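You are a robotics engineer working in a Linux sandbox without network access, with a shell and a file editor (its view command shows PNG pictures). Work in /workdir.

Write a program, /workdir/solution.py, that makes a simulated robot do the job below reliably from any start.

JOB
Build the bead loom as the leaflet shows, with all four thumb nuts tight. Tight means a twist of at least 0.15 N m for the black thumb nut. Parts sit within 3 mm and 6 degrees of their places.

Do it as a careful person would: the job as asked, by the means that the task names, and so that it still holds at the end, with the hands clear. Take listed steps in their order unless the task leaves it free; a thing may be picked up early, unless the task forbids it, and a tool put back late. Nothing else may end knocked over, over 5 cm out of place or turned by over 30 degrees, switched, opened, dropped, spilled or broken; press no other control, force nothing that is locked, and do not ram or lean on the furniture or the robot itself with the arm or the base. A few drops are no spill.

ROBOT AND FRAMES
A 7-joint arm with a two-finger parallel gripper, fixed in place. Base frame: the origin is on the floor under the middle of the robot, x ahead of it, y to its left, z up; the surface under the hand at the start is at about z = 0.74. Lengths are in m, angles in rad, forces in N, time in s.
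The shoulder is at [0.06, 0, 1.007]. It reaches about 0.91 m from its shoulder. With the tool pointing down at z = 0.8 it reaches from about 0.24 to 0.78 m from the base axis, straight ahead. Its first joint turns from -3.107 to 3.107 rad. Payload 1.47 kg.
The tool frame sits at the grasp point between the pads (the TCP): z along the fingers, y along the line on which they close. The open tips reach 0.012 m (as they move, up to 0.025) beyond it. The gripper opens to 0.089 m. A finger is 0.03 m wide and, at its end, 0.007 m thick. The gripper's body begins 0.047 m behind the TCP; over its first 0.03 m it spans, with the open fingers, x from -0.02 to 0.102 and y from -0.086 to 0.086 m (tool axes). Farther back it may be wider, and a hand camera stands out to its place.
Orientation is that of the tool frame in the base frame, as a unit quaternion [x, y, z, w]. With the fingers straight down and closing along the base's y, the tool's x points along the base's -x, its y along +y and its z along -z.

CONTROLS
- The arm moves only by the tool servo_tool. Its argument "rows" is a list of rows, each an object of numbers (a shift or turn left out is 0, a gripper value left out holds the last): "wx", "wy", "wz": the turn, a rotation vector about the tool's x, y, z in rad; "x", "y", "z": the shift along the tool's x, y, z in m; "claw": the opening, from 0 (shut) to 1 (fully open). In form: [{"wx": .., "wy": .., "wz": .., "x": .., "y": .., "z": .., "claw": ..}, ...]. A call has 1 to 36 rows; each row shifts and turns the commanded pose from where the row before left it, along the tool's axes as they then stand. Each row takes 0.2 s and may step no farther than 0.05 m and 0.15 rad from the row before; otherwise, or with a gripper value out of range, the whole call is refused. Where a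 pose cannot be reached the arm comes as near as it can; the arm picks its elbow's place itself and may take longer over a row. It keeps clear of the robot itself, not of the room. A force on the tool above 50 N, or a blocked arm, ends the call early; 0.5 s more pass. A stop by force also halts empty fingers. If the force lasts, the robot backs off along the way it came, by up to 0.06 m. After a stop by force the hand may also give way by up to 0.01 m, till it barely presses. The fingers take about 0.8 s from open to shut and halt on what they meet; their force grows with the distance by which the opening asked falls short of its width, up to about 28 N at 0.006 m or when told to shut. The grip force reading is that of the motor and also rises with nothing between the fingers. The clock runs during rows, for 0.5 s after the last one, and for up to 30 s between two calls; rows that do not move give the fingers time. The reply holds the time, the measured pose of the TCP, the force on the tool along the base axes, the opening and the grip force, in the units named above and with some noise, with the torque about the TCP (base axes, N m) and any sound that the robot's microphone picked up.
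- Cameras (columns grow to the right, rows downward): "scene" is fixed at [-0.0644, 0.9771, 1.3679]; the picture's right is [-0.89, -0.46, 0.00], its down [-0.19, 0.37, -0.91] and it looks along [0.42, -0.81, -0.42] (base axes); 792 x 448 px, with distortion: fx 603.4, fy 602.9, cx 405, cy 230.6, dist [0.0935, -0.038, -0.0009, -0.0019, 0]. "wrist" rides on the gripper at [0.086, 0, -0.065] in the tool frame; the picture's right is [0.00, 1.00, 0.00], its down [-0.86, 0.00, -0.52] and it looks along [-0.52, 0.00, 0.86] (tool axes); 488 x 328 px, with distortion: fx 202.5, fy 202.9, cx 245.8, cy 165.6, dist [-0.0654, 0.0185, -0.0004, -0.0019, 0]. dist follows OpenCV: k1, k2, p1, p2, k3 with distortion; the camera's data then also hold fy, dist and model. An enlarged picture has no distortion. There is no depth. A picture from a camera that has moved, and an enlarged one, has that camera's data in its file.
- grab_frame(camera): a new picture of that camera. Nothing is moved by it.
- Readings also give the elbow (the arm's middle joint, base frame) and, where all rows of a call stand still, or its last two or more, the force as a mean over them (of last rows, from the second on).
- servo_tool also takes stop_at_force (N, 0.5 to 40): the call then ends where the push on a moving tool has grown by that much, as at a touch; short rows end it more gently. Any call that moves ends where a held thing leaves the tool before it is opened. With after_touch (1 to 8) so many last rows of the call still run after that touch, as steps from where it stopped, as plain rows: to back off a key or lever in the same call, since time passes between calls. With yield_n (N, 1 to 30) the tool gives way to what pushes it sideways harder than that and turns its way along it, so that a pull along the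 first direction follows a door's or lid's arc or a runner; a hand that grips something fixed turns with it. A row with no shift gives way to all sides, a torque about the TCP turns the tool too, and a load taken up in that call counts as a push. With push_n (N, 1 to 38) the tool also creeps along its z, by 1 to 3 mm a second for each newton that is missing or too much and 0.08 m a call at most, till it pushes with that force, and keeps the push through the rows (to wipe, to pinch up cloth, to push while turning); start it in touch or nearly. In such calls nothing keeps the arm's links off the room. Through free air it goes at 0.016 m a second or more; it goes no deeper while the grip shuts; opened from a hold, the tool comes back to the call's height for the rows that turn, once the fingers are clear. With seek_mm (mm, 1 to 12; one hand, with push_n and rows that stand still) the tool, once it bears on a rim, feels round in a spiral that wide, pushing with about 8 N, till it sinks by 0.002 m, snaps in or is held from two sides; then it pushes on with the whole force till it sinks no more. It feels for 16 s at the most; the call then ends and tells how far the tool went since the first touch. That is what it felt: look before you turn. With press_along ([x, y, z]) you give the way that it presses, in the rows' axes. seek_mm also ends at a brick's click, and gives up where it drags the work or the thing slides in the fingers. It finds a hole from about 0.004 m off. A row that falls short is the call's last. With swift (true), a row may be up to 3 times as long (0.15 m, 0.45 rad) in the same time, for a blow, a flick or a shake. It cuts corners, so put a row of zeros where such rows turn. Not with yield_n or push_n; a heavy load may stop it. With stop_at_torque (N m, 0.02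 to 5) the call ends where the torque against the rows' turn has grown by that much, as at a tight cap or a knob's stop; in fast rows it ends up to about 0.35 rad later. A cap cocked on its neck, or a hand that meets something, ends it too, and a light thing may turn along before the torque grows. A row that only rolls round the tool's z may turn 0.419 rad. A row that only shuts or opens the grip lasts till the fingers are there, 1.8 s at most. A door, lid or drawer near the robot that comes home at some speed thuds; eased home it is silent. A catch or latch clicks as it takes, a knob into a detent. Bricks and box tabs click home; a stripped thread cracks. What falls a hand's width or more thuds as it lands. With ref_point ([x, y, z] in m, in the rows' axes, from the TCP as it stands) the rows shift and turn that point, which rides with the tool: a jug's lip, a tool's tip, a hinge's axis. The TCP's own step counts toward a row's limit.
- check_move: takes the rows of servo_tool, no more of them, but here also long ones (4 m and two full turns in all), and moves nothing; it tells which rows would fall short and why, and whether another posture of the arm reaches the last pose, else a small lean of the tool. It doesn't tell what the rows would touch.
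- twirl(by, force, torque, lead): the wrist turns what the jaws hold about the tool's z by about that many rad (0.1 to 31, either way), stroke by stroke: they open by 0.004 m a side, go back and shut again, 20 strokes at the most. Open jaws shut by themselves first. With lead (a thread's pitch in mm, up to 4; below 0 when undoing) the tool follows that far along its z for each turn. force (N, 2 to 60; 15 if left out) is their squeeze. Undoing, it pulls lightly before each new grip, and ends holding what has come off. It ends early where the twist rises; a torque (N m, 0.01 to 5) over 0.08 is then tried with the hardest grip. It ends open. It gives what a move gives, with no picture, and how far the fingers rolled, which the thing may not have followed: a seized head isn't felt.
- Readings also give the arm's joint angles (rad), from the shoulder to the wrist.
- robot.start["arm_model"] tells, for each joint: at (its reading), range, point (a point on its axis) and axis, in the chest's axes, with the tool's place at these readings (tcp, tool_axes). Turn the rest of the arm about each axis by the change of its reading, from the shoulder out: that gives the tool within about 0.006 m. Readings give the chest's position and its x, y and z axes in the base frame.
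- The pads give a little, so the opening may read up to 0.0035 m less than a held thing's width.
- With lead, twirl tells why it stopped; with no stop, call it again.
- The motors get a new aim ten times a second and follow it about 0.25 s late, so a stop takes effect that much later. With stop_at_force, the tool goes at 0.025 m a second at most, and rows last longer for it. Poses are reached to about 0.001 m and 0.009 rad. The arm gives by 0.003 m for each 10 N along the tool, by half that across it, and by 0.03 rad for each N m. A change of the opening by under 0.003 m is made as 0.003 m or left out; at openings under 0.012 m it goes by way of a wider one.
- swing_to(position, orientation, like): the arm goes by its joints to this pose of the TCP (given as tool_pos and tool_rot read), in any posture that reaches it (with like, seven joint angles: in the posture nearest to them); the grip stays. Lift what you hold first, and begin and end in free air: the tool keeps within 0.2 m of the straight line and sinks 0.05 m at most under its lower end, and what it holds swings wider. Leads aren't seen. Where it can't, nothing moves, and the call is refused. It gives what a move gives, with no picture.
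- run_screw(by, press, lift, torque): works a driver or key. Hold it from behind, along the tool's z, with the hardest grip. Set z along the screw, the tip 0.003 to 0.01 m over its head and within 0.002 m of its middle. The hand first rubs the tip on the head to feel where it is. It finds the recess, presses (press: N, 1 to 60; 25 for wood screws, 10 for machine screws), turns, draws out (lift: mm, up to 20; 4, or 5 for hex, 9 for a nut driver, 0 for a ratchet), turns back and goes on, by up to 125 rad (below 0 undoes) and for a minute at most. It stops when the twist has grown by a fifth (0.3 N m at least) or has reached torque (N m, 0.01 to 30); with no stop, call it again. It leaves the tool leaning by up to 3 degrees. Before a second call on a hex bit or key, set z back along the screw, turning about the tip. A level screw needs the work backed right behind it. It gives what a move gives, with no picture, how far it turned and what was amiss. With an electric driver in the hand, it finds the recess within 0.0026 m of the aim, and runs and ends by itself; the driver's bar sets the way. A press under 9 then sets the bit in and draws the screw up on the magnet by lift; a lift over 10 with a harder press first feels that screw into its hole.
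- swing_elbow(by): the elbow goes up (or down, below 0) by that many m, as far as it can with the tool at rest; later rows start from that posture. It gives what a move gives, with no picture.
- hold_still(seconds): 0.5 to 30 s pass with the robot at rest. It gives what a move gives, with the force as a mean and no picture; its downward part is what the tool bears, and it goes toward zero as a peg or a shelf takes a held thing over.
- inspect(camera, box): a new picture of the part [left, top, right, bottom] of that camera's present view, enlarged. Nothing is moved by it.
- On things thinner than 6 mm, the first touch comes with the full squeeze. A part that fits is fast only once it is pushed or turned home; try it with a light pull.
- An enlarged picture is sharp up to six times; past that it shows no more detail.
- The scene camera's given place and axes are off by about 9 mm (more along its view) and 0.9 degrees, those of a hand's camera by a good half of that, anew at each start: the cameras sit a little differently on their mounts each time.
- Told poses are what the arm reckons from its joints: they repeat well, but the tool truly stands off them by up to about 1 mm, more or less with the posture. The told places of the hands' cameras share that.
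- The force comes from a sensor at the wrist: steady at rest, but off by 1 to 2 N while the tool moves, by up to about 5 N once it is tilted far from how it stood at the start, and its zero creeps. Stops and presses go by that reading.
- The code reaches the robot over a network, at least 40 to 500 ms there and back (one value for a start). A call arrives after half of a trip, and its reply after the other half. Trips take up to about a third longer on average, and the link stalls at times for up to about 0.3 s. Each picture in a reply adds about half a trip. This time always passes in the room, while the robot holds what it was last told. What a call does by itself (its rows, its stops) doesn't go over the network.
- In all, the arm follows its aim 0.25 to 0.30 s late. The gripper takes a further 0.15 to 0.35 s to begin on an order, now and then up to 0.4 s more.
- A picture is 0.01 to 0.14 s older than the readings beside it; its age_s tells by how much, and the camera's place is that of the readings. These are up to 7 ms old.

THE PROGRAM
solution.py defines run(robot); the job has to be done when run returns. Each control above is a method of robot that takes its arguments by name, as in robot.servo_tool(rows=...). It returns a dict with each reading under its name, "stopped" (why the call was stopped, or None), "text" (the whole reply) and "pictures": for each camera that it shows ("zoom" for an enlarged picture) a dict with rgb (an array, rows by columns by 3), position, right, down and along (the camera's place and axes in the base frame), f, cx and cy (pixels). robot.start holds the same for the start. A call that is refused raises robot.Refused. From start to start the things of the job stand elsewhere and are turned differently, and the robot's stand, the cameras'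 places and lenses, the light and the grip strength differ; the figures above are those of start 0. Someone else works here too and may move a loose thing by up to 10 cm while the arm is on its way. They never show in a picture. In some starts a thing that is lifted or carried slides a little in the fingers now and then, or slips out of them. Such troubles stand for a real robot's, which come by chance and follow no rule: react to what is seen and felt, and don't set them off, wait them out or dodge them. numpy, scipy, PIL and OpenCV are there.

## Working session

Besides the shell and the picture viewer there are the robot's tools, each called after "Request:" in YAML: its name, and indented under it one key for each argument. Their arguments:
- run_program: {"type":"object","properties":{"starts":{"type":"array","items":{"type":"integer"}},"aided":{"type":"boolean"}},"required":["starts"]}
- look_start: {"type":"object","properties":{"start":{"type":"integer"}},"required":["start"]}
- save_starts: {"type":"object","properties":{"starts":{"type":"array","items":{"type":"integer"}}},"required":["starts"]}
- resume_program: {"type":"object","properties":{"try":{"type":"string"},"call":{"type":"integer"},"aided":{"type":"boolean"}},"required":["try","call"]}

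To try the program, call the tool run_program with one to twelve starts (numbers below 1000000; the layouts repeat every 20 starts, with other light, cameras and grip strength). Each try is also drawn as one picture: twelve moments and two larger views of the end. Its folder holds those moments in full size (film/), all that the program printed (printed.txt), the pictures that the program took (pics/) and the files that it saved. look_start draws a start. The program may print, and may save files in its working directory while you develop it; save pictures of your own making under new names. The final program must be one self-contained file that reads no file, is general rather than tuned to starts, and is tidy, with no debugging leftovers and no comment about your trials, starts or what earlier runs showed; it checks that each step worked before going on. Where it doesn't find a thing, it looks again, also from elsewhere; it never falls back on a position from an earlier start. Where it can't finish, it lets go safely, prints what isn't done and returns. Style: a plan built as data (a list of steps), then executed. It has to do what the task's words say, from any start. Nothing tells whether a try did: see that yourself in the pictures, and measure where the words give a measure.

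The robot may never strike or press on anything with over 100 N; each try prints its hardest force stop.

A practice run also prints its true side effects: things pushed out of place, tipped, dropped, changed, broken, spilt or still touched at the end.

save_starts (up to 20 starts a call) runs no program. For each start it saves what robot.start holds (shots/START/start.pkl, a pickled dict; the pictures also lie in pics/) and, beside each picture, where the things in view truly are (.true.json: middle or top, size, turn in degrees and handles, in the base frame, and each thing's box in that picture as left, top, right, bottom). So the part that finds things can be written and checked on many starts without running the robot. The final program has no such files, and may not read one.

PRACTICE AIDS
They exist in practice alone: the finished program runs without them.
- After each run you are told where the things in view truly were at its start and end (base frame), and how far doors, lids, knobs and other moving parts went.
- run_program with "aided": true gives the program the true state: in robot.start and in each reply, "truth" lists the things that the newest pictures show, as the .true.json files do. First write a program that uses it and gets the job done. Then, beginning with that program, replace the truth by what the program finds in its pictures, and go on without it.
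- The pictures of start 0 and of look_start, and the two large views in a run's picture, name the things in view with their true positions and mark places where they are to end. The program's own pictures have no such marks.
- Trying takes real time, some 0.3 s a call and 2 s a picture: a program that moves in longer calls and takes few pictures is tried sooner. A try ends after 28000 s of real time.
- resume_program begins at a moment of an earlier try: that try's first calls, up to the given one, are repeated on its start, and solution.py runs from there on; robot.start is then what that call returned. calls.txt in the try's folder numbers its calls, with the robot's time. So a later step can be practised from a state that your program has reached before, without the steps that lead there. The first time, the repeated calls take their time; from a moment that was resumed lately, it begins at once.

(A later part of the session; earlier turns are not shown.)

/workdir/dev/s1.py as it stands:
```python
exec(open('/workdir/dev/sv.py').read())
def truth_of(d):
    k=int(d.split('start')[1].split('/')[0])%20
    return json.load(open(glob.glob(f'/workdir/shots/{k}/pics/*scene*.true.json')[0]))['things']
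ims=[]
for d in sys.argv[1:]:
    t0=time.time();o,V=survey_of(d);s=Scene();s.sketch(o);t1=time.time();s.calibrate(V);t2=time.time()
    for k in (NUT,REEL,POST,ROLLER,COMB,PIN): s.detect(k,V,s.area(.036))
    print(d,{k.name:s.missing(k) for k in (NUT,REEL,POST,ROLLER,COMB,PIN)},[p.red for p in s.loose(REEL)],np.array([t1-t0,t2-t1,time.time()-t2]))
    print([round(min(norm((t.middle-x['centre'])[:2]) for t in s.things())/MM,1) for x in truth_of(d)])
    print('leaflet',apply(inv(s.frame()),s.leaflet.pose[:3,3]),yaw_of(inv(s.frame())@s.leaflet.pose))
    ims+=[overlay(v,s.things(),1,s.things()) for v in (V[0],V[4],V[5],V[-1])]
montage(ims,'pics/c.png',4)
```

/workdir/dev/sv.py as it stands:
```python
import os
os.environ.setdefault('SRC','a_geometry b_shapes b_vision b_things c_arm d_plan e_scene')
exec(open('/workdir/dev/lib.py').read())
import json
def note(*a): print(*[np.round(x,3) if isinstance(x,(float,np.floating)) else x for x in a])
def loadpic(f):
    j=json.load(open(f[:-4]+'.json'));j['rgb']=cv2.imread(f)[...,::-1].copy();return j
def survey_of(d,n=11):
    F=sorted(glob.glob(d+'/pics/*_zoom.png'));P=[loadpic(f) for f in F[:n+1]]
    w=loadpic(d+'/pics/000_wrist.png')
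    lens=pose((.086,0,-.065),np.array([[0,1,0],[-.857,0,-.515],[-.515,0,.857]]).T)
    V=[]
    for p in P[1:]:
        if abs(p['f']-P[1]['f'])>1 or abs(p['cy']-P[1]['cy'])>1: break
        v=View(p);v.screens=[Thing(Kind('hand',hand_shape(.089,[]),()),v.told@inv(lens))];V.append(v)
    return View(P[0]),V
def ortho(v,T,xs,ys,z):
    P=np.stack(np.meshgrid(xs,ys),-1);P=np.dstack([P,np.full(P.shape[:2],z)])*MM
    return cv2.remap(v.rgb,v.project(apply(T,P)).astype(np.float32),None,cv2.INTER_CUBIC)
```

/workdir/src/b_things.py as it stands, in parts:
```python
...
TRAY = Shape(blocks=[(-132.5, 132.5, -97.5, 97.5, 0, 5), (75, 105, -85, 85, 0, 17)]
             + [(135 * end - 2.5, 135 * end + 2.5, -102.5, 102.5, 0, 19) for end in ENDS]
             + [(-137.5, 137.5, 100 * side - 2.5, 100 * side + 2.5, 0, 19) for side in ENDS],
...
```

View /workdir/pics/c.png

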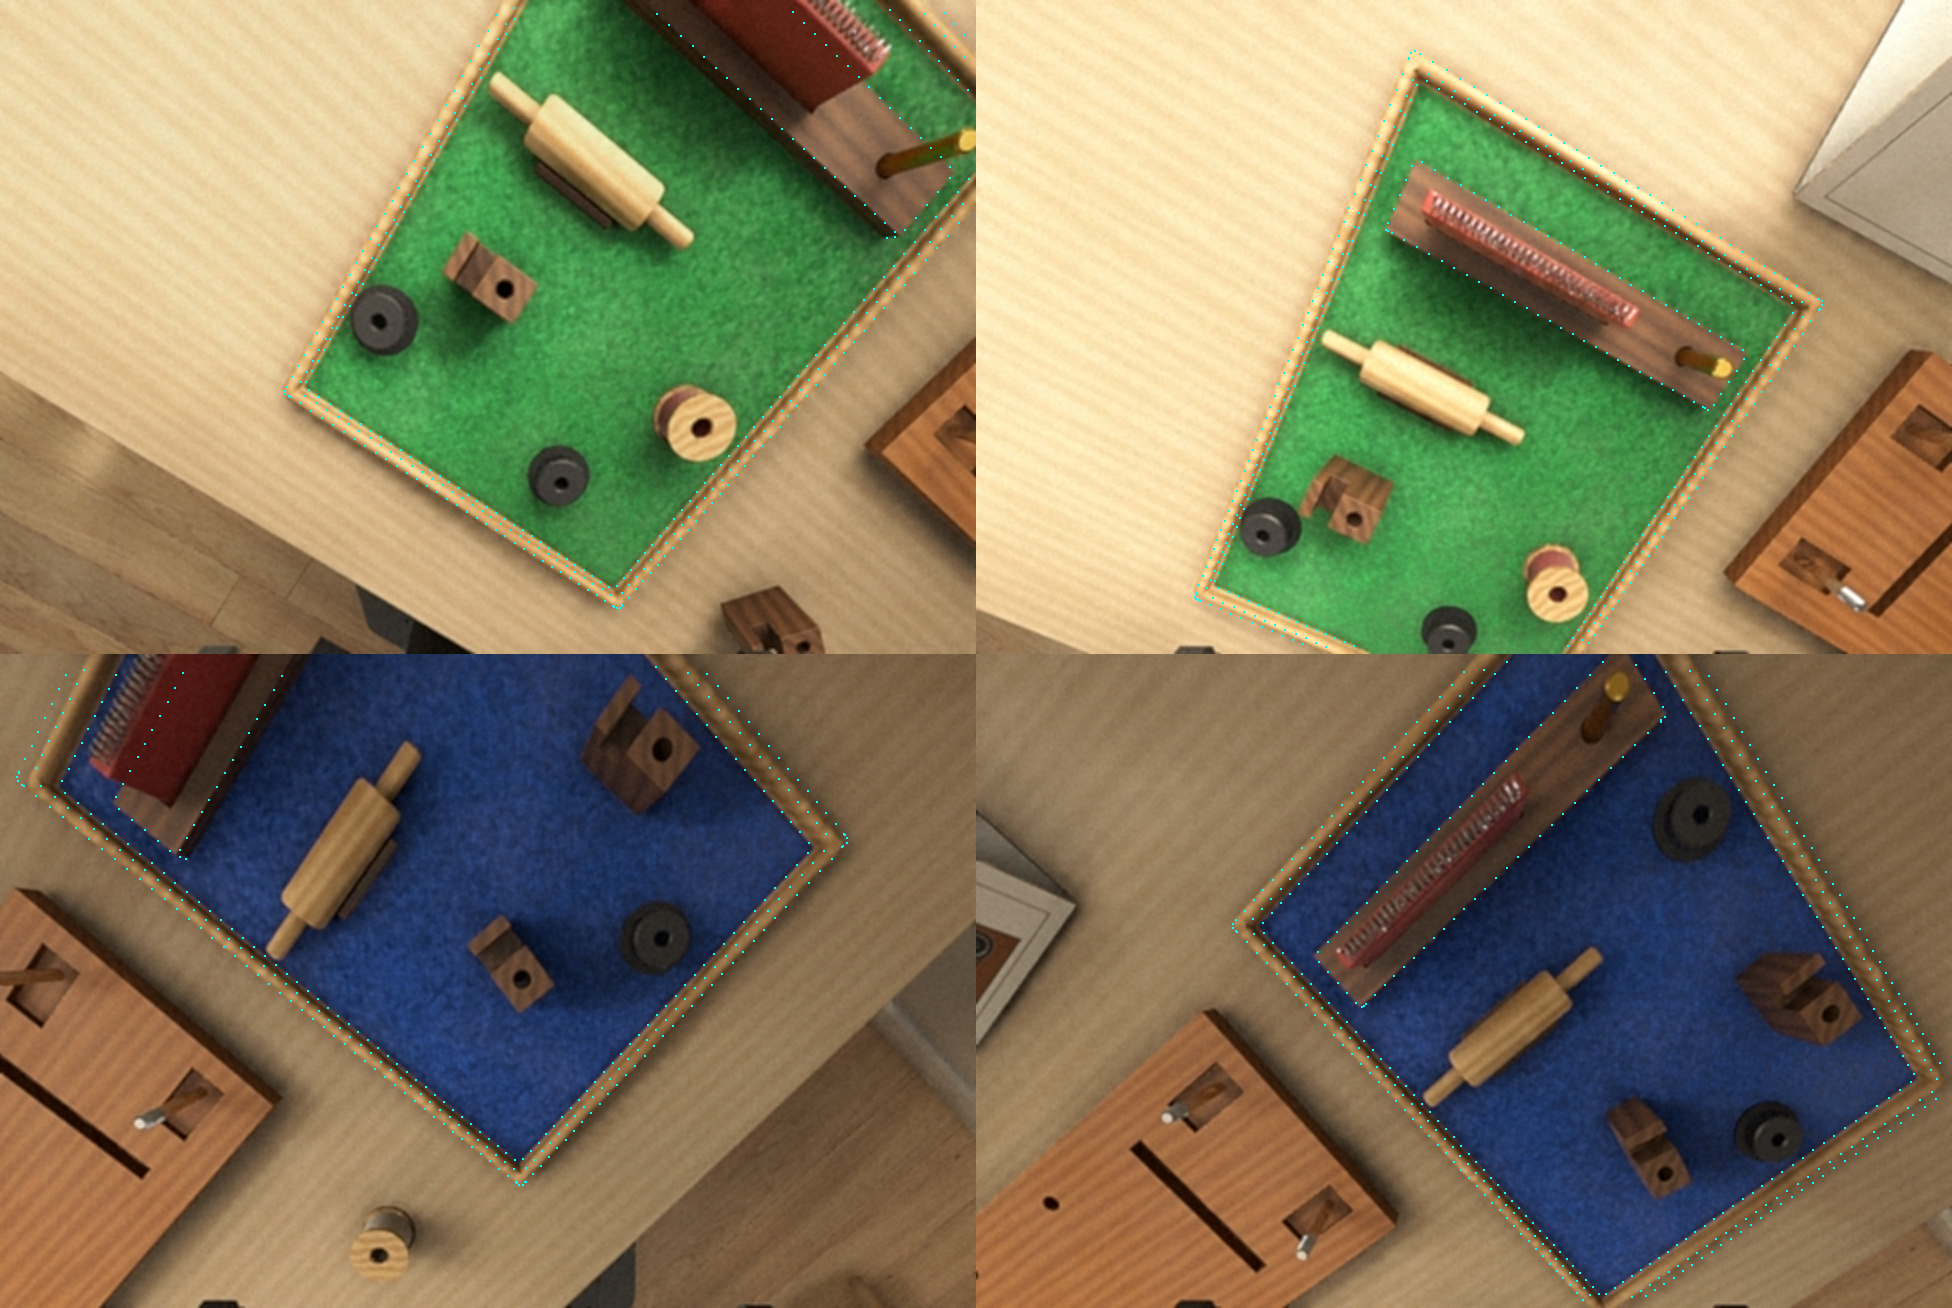

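```bash
cd /workdir; sed -i 's/102.5, 0, 19)/102.5, 0, 16)/; s/2.5, 0, 19)/2.5, 0, 16)/' src/b_things.py; sed -i "s/hand_shape(.089,\[\]),())/hand_shape(.089,False))/" dev/sv.py; rm pics/c.png; python dev/s1.py runs/010_start{0,1,10,15}
```

```text
sketch [0.481 0.451 0.479 0.696]
refine bed 0.532 0.397
calibrated 0.806
refine leaflet 0.636 0.74
refine green tray 0.603 0.64
refine blue tray 0.654 0.836
detect thumb nut [0.7  0.7  0.67 0.67 0.63 0.63 0.59 0.59 0.59 0.59 0.15 0.12 0.11]
detect reel [0.69 0.69 0.38 0.38 0.38 0.38 0.32 0.26 0.25 0.24 0.24 0.24 0.19 0.19]
detect post [0.69 0.67 0.66 0.62 0.62 0.39 0.33 0.31 0.3  0.26 0.25 0.24 0.24 0.16]
detect roller [0.74 0.72 0.65 0.65 0.21 0.19 0.18 0.18 0.17 0.15 0.14 0.14 0.13 0.12]
detect comb [0.57 0.49]
detect pin [0.67 0.52]
runs/010_start0 {'thumb nut': 0, 'reel': 0, 'post': 0, 'roller': 0, 'comb': 0, 'pin': 0} [np.True_, np.False_] [12.377  1.637 55.773]
[0.3, 0.3, 0.6, 0.2, 0.7, 0.3, 0.3, 0.1, 0.2, 0.7, 0.8, 0.9, 0.3, 0.4, 0.4, 0.2]
leaflet [0.185 0.031 0.   ] 0.055726168150312644
sketch [0.409 0.45  0.545 0.654]
refine bed 0.525 0.561
calibrated 0.826
refine leaflet 0.628 0.768
refine green tray 0.635 0.785
refine blue tray 0.563 0.647
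detect thumb nut [0.7  0.69 0.66 0.66 0.65 0.61 0.61 0.14 0.14 0.12 0.11 0.11 0.11 0.11]
detect reel [0.79 0.79 0.77 0.76 0.32 0.27 0.22 0.22 0.22 0.2  0.2  0.18 0.17 0.17]
detect post [0.7  0.68 0.65 0.59 0.59 0.34 0.33 0.32 0.3  0.3  0.2  0.16 0.16 0.14]
detect roller [0.78 0.78 0.68 0.67 0.24 0.22 0.21 0.21 0.2  0.19 0.19 0.19 0.18 0.18]
detect comb [0.73 0.53]
detect pin [0.71 0.5 ]
runs/010_start1 {'thumb nut': 0, 'reel': 0, 'post': 0, 'roller': 0, 'comb': 0, 'pin': 0} [np.True_, np.False_] [11.117  1.427 56.394]
[1.2, 1.7, 1.3, 0.9, 1.3, 0.8, 1.5, 0.2, 0.9, 0.1, 1.4, 0.7, 1.1, 0.7, 1.2, 1.1]
leaflet [0.175 0.045 0.   ] -0.029572955870842924
sketch [0.492 0.39  0.44  0.806]
refine bed 0.471 0.359
calibrated 0.825
refine leaflet 0.688 0.696
refine green tray 0.647 0.763
refine blue tray 0.512 0.745
detect thumb nut [0.66 0.6  0.6  0.6  0.6  0.56 0.56 0.56 0.21 0.17 0.17 0.17 0.17 0.15]
detect reel [0.77 0.77 0.76 0.76 0.7  0.2  0.2  0.18 0.18 0.17 0.15 0.15 0.14 0.14]
detect post [0.68 0.61 0.6  0.6  0.55 0.36 0.3  0.29 0.26 0.22 0.22 0.21 0.19 0.19]
detect roller [0.74 0.74 0.72 0.72 0.24 0.23 0.19 0.16 0.16 0.16 0.15 0.15 0.14 0.13]
detect comb [0.6  0.37]
detect pin [0.65 0.61]
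runs/010_start10 {'thumb nut': 0, 'reel': 0, 'post': 0, 'roller': 0, 'comb': 1, 'pin': 0} [np.False_, np.True_] [12.754  1.368 57.822]
[1.0, 0.6, 0.3, 0.9, 1.3, 1.1, 0.7, 0.5, 1.2, 0.9, 70.0, 0.8, 0.5, 0.3, 0.7, 0.5]
leaflet [0.161 0.069 0.   ] -0.003311420641680979
sketch [0.425 0.411 0.428 0.759]
refine bed 0.45 0.267
calibrated 0.824
refine leaflet 0.866 0.879
refine green tray 0.633 0.701
refine blue tray 0.596 0.835
detect thumb nut [0.65 0.64 0.64 0.64 0.61 0.61 0.61 0.61 0.56 0.18 0.16 0.15 0.15 0.15]
detect reel [0.7  0.67 0.67 0.67 0.67 0.26 0.26 0.23 0.21 0.17 0.17 0.16 0.14 0.14]
detect post [0.71 0.61 0.61 0.61 0.6  0.59 0.26 0.25 0.23 0.22 0.17 0.15 0.13 0.13]
detect roller [0.8  0.78 0.78 0.35 0.19 0.19 0.18 0.17 0.16 0.16 0.15 0.15 0.15 0.14]
detect comb [0.71 0.63]
detect pin [0.64 0.49]
runs/010_start15 {'thumb nut': 0, 'reel': 0, 'post': 0, 'roller': 0, 'comb': 0, 'pin': 0} [np.True_, np.False_] [11.788  1.302 56.592]
[1.0, 1.2, 1.0, 0.5, 1.1, 0.8, 1.4, 1.0, 1.1, 0.5, 0.8, 0.6, 0.9, 1.1, 0.8, 0.8]
leaflet [ 0.174 -0.     0.   ] 0.02197591617466801
```

View /workdir/pics/c.png

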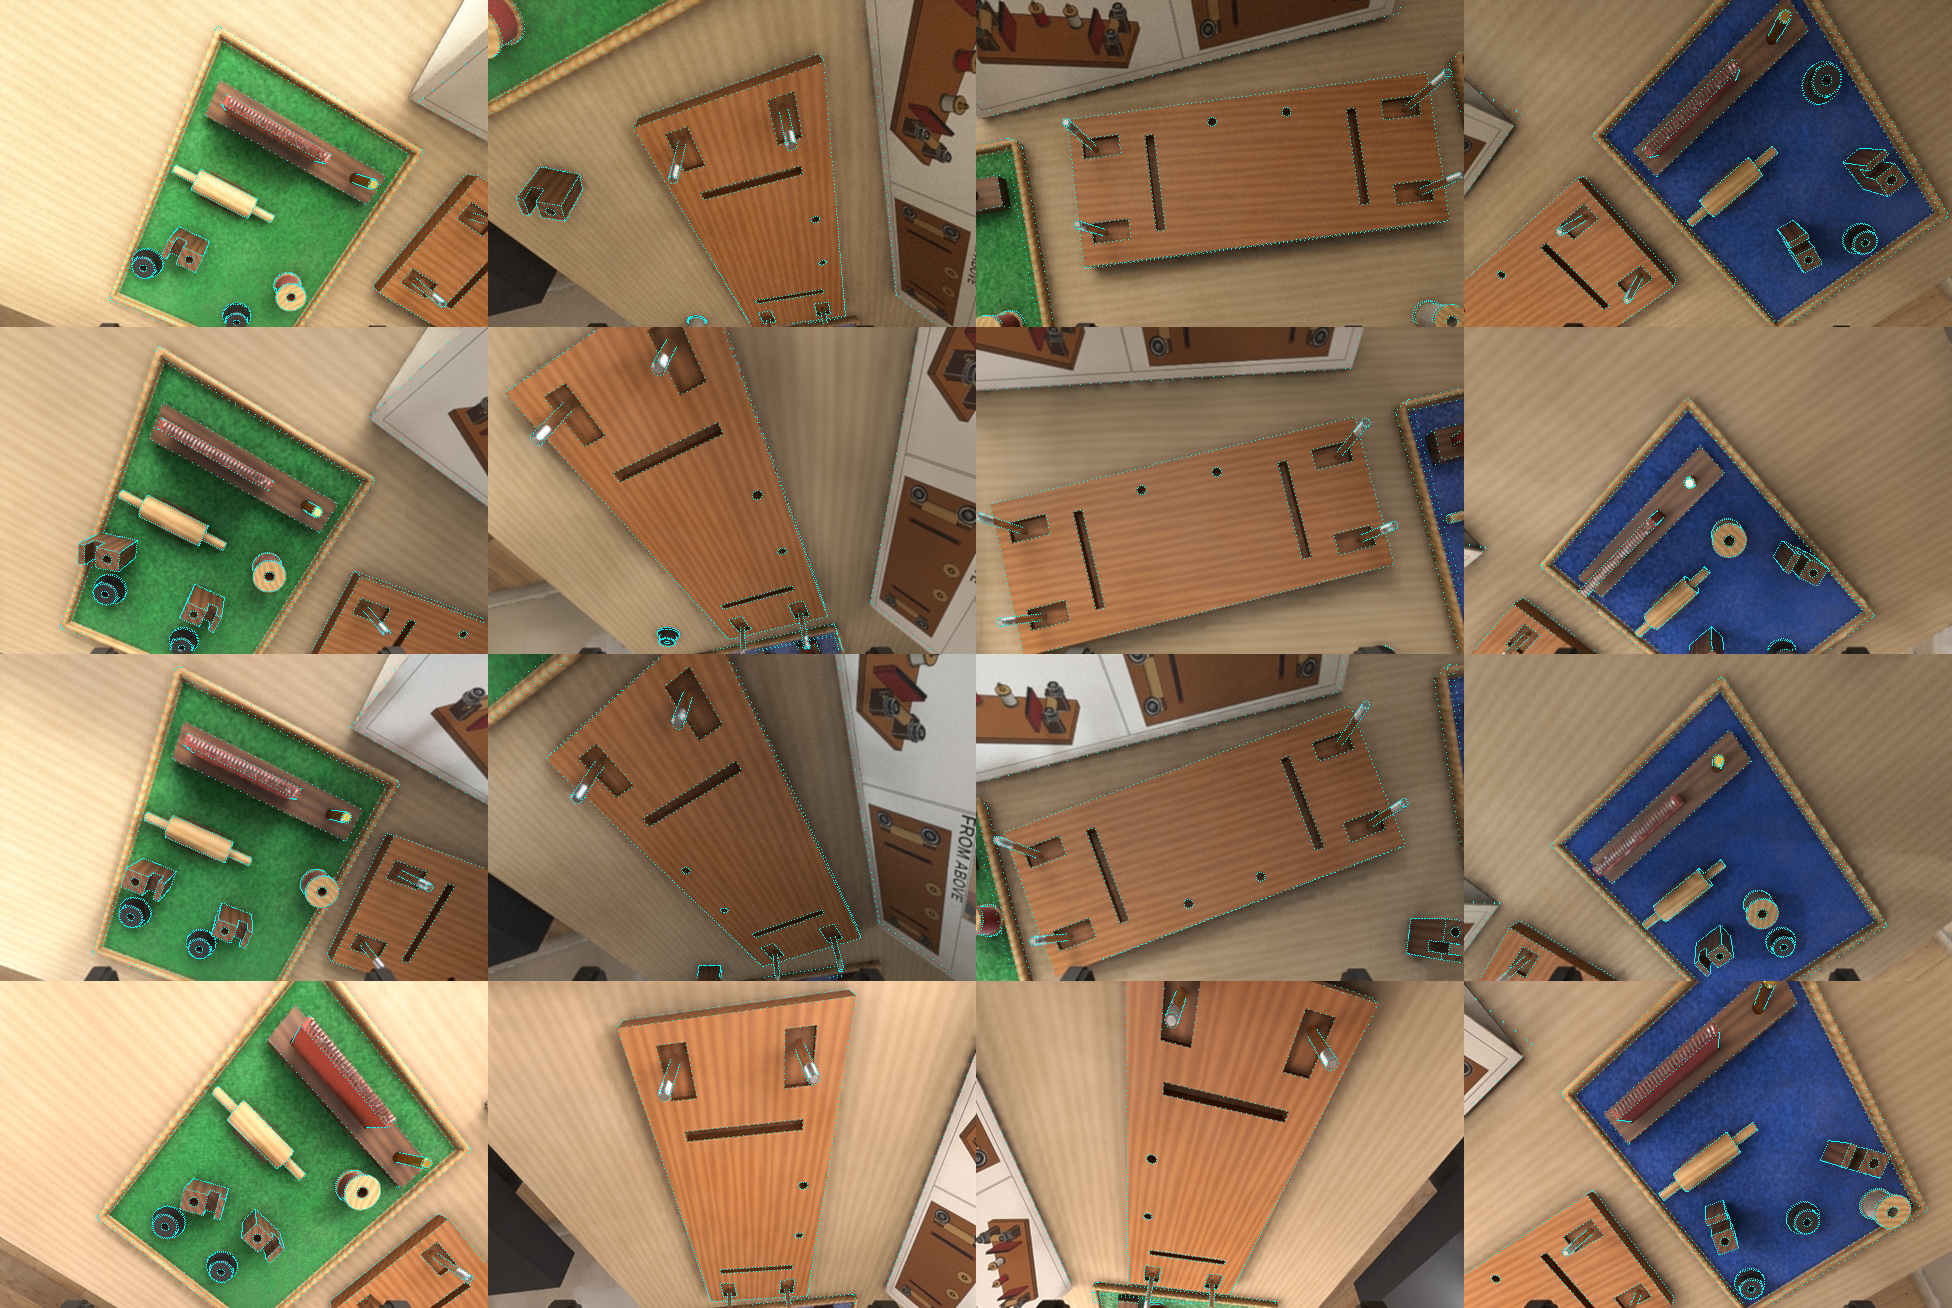

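```bash
cd /workdir; ls; ls src dev; wc -l src/*; cat build.sh; cat src/a_geometry.py src/b_shapes.py
```

```text
build.sh
dev
pics
runs
shots
solution.py
src
start0
dev:
base.py
coarse.py
e1.py
e2.py
e3.py
he6.pkl
he6b.pkl
hooks.py
k1.py
k2.py
lib.py
m1.py
m2.py
m3.pkl
m3.py
m4.py
m5.py
m6.py
m7.py
m8.py
mj.py
mont.py
p1.py
p1b.py
p2.py
ref.pkl
s1.py
src_v1
sv.py
t1.py
v1.py
v2.py
v3.py
v4.py
v5.py
v6.py
vis0.py

src:
a_geometry.py
b_shapes.py
b_things.py
b_vision.py
c_arm.py
d_plan.py
e_scene.py
f_job.py
   69 src/a_geometry.py
  150 src/b_shapes.py
  144 src/b_things.py
  161 src/b_vision.py
  135 src/c_arm.py
  166 src/d_plan.py
  212 src/e_scene.py
  206 src/f_job.py
 1243 total
#!/bin/bash
# build.sh [dev|final] [extra files]
cd /workdir
SRC="src/a_geometry.py src/b_shapes.py src/b_vision.py src/b_things.py src/c_arm.py src/d_plan.py src/e_scene.py src/f_job.py"
if [ "$1" = final ]; then cat $SRC | grep -v '#dev$' > solution.py; else shift; cat $SRC dev/hooks.py "$@" > solution.py; fi
python -c "compile(open('/workdir/solution.py').read(),'s','exec')" && wc -l solution.py
"""Builds the bead loom: posts, rollers, thumb nuts, combs, pins and reels, as the leaflet orders them."""
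import itertools
from dataclasses import dataclass, field
from functools import cache, cached_property

import cv2
import numpy as np
from scipy.spatial.transform import Rotation

MM = 1e-3
X, Y, Z = np.eye(3)


# ---------------------------------------------------------------- poses (4 x 4 matrices)

def pose(at=(0, 0, 0), turn=(0, 0, 0)):
    """A pose from a position and a rotation vector or matrix."""
    T = np.eye(4)
    T[:3, :3] = turn if np.ndim(turn) == 2 else cv2.Rodrigues(np.asarray(turn, float))[0]
    T[:3, 3] = at
    return T


def flat(x, y, z, yaw=0.0):
    return pose((x, y, z), (0, 0, yaw))


def inv(T):
    return pose(-T[:3, :3].T @ T[:3, 3], T[:3, :3].T)


def apply(T, points):
    return np.asarray(points) @ T[:3, :3].T + T[:3, 3]


def shifted(T, by):
    return pose(T[:3, 3] + by, T[:3, :3])


def rotvec(T):
    return Rotation.from_matrix(T[:3, :3]).as_rotvec()


def yaw_of(T):
    return np.arctan2(T[1, 0], T[0, 0])


def wrap(angle):
    return (angle + np.pi) % (2 * np.pi) - np.pi


def unit(v):
    return v / (np.linalg.norm(v, axis=-1, keepdims=True) + 1e-12)


def norm(v):
    return float(np.linalg.norm(v))


def turn_between(a, b):
    """The shortest rotation vector that takes direction a to direction b."""
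    axis = np.cross(a, b)
    return unit(axis) * np.arctan2(norm(axis), np.dot(a, b))


def grid(radius, step):
    """Level offsets on a square grid, the nearest first."""
    steps = np.arange(-round(radius / step), round(radius / step) + 1) * step
    return np.array(sorted(((x, y, 0) for x in steps for y in steps), key=lambda offset: np.hypot(*offset[:2])))


# ---------------------------------------------------------------- shapes

def spaced(low, high, spacing):
    count = max(2, round((high - low) / spacing))
    return low + (np.arange(count) + 0.5) * (high - low) / count


def circle(radius, spacing):
    """Evenly spread directions round the z axis."""
    angles = spaced(0, 2 * np.pi, min(spacing / radius, 0.5))
    return np.c_[np.cos(angles), np.sin(angles), 0 * angles]


class Shape:
    """A union of solids in a thing's own frame, with its edges and skin. Given in mm, kept in m.

    blocks: (x0, x1, y0, y1, z0, z1); rods: (x, y, z0, z1, radius);
    fuzz: blocks that show no clear edges; holes: (x, y, z, radius) and slots: (x0, x1, y0, y1, z),
    which are mouths in level faces.
    """

    def __init__(self, blocks=(), rods=(), fuzz=(), holes=(), slots=(), spacing=2.5):
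        self.blocks = np.reshape([*blocks, *fuzz], (-1, 3, 2)) * MM
        self.sharp = self.blocks[:len(blocks)]
        self.rods = np.reshape(rods, (-1, 5)) * MM
        self.holes = np.reshape(holes, (-1, 4)) * MM
        self.slots = np.reshape(slots, (-1, 5)) * MM
        self.spacing = spacing * MM

    def gap(self, points):
        """The signed distance of each point from the shape."""
        low, high = self.blocks[..., 0], self.blocks[..., 1]
        beyond = np.maximum(low - points[:, None], points[:, None] - high)
        x, y, z0, z1, radius = self.rods.T
        aside = np.hypot(points[:, :1] - x, points[:, 1:2] - y) - radius
        past = np.stack([aside, np.maximum(z0 - points[:, 2:], points[:, 2:] - z1)], -1)
        gaps = [np.linalg.norm(np.maximum(d, 0), axis=-1) + np.minimum(d.max(-1), 0) for d in (beyond, past)]
        return np.hstack(gaps).min(1)

    def hides(self, points, eye, margin=-0.15 * MM):
        """Which points have this shape, grown by margin, between them and the eye."""
        rays = eye - points
        rays[abs(rays) < 1e-9] = 1e-9
        hidden = np.zeros(len(points), bool)
        for low, high in self.blocks.transpose(0, 2, 1):
            a, b = (low - margin - points) / rays, (high + margin - points) / rays
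            hidden |= np.minimum(np.maximum(a, b).min(1), 1) > np.maximum(np.minimum(a, b).max(1), 0)
        for x, y, z0, z1, radius in self.rods:
            offsets = points[:, :2] - (x, y)
            square, along = (rays[:, :2] ** 2).sum(1), (offsets * rays[:, :2]).sum(1)
            chord = np.sqrt(np.maximum(along ** 2 - square * ((offsets ** 2).sum(1) - (radius + margin) ** 2), 0))
            a, b = (z0 - margin - points[:, 2]) / rays[:, 2], (z1 + margin - points[:, 2]) / rays[:, 2]
            enter = np.maximum((-along - chord) / square, np.minimum(a, b))
            leave = np.minimum((-along + chord) / square, np.maximum(a, b))
            hidden |= np.minimum(leave, 1) > np.maximum(enter, 0)
        return hidden

    def box_edges(self, box, axes):
        for axis in axes:
            others = [i for i in range(3) if i != axis]
            for corner in set(itertools.product(*box[others])):
                steps = spaced(*box[axis], self.spacing)
                points = np.zeros((len(steps), 3))
                points[:, axis], points[:, others] = steps, corner
                yield points, *(np.tile(np.eye(3)[i], (len(steps), 1)) for i in (axis, *others))

    def ring_edge(self, x, y, z, radius):
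        out = circle(radius, self.spacing)
        return (x, y, z) + radius * out, np.cross(Z, out), out, np.tile(Z, (len(out), 1))

    @cached_property
    def edges(self):
        """Points on the outer creases and on the mouths, with their tangents."""
        creases = [edge for box in self.sharp for edge in self.box_edges(box, range(3))]
        creases += [self.ring_edge(x, y, z, radius) for x, y, *ends, radius in self.rods for z in ends]
        points, tangents, a, b = map(np.vstack, zip(*creases))
        filled = sum(self.gap(points + 0.1 * MM * (i * a + j * b)) < 0 for i in (-1, 1) for j in (-1, 1))
        mouths = [self.ring_edge(*hole) for hole in self.holes]
        for *outline, z in self.slots:
            mouths += self.box_edges(np.reshape([*outline, z, z], (3, 2)), range(2))
        return (np.vstack([points[filled == 1], *(mouth[0] for mouth in mouths)]),
                np.vstack([tangents[filled == 1], *(mouth[1] for mouth in mouths)]))

    def outline(self, eye):
        """The edges and the rods' flanks that are seen from the eye."""
        points, tangents = [self.edges[0]], [self.edges[1]]
        for x, y, z0, z1, radius in self.rods:
            bearing = np.arctan2(eye[1] - y, eye[0] - x)
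            half = np.arccos(min(1, radius / np.hypot(eye[0] - x, eye[1] - y)))
            heights = spaced(z0, z1, min(self.spacing, 2.5 * MM))[:, None]
            for angle in (bearing - half, bearing + half):
                points.append((x + radius * np.cos(angle), y + radius * np.sin(angle), 0) + heights * Z)
                tangents.append(np.tile(Z, (len(heights), 1)))
        points, tangents = np.vstack(points), np.vstack(tangents)
        seen = ~self.hides(points, eye)
        return points[seen], tangents[seen]

    @cached_property
    def skin(self):
        """Points spread over the surface."""
        faces = []
        for box in self.blocks:
            steps = [np.linspace(*ends, len(spaced(*ends, 1.5 * self.spacing)) + 1) for ends in box]
            faces.append(np.stack(np.meshgrid(*steps), -1).reshape(-1, 3))
        for x, y, z0, z1, radius in self.rods:
            for r in np.arange(radius, 0, -1.5 * self.spacing):
                for z in np.linspace(z0, z1, len(spaced(z0, z1, 1.5 * self.spacing)) + 1):
                    faces.append((x, y, z) + r * circle(r, 1.5 * self.spacing))
        points = np.vstack(faces)
        return points[self.gap(points) > -1e-6]

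    @cached_property
    def corners(self):
        return np.array([corner for box in self.blocks for corner in itertools.product(*box)])

    @cached_property
    def middle(self):
        return (self.skin.min(0) + self.skin.max(0)) / 2

    @cached_property
    def radius(self):
        return np.linalg.norm(self.skin - self.middle, axis=1).max()

    @cached_property
    def core(self):
        """A few points inside the first solid."""
        x, y, z0, z1, radius = self.rods[0] if len(self.rods) else np.zeros(5)
        box = self.blocks[0] if len(self.blocks) else [(x - radius, x + radius), (y - radius, y + radius), (z0, z1)]
        return np.array(list(itertools.product(*(np.linspace(*ends, 5)[1:-1] for ends in box))))


def tip_reach(opening):
    """How far the fingertips stand beyond the TCP."""
    return np.sqrt(0.055 ** 2 - (opening / 2 - 0.009) ** 2) - 0.030


PALM = [(-45, 45, -60, 60, -300, -77), (-72, -45, -20, 20, -130, -85)]
CAMERA_HOUSING = [(45, 106, -18, 18, -120, -45)]


@cache
def hand_shape(opening, camera=True):
    """The fingers, their links, the palm and the camera's housing, in the tool's frame."""
    y, tip = opening / 2 / MM, tip_reach(opening) / MM
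    finger = [(15, y, y + 7, tip - 42, tip), (9, y + 7, y + 14, tip - 42, tip - 9),
              (16, y, y + 26, tip - 50, tip - 33), (20, 0, y + 42, -80, tip - 48)]
    return Shape(blocks=[(-x, x, *sorted((side * y0, side * y1)), z0, z1)
                         for x, y0, y1, z0, z1 in finger for side in (-1, 1)] + PALM + CAMERA_HOUSING * camera)
```

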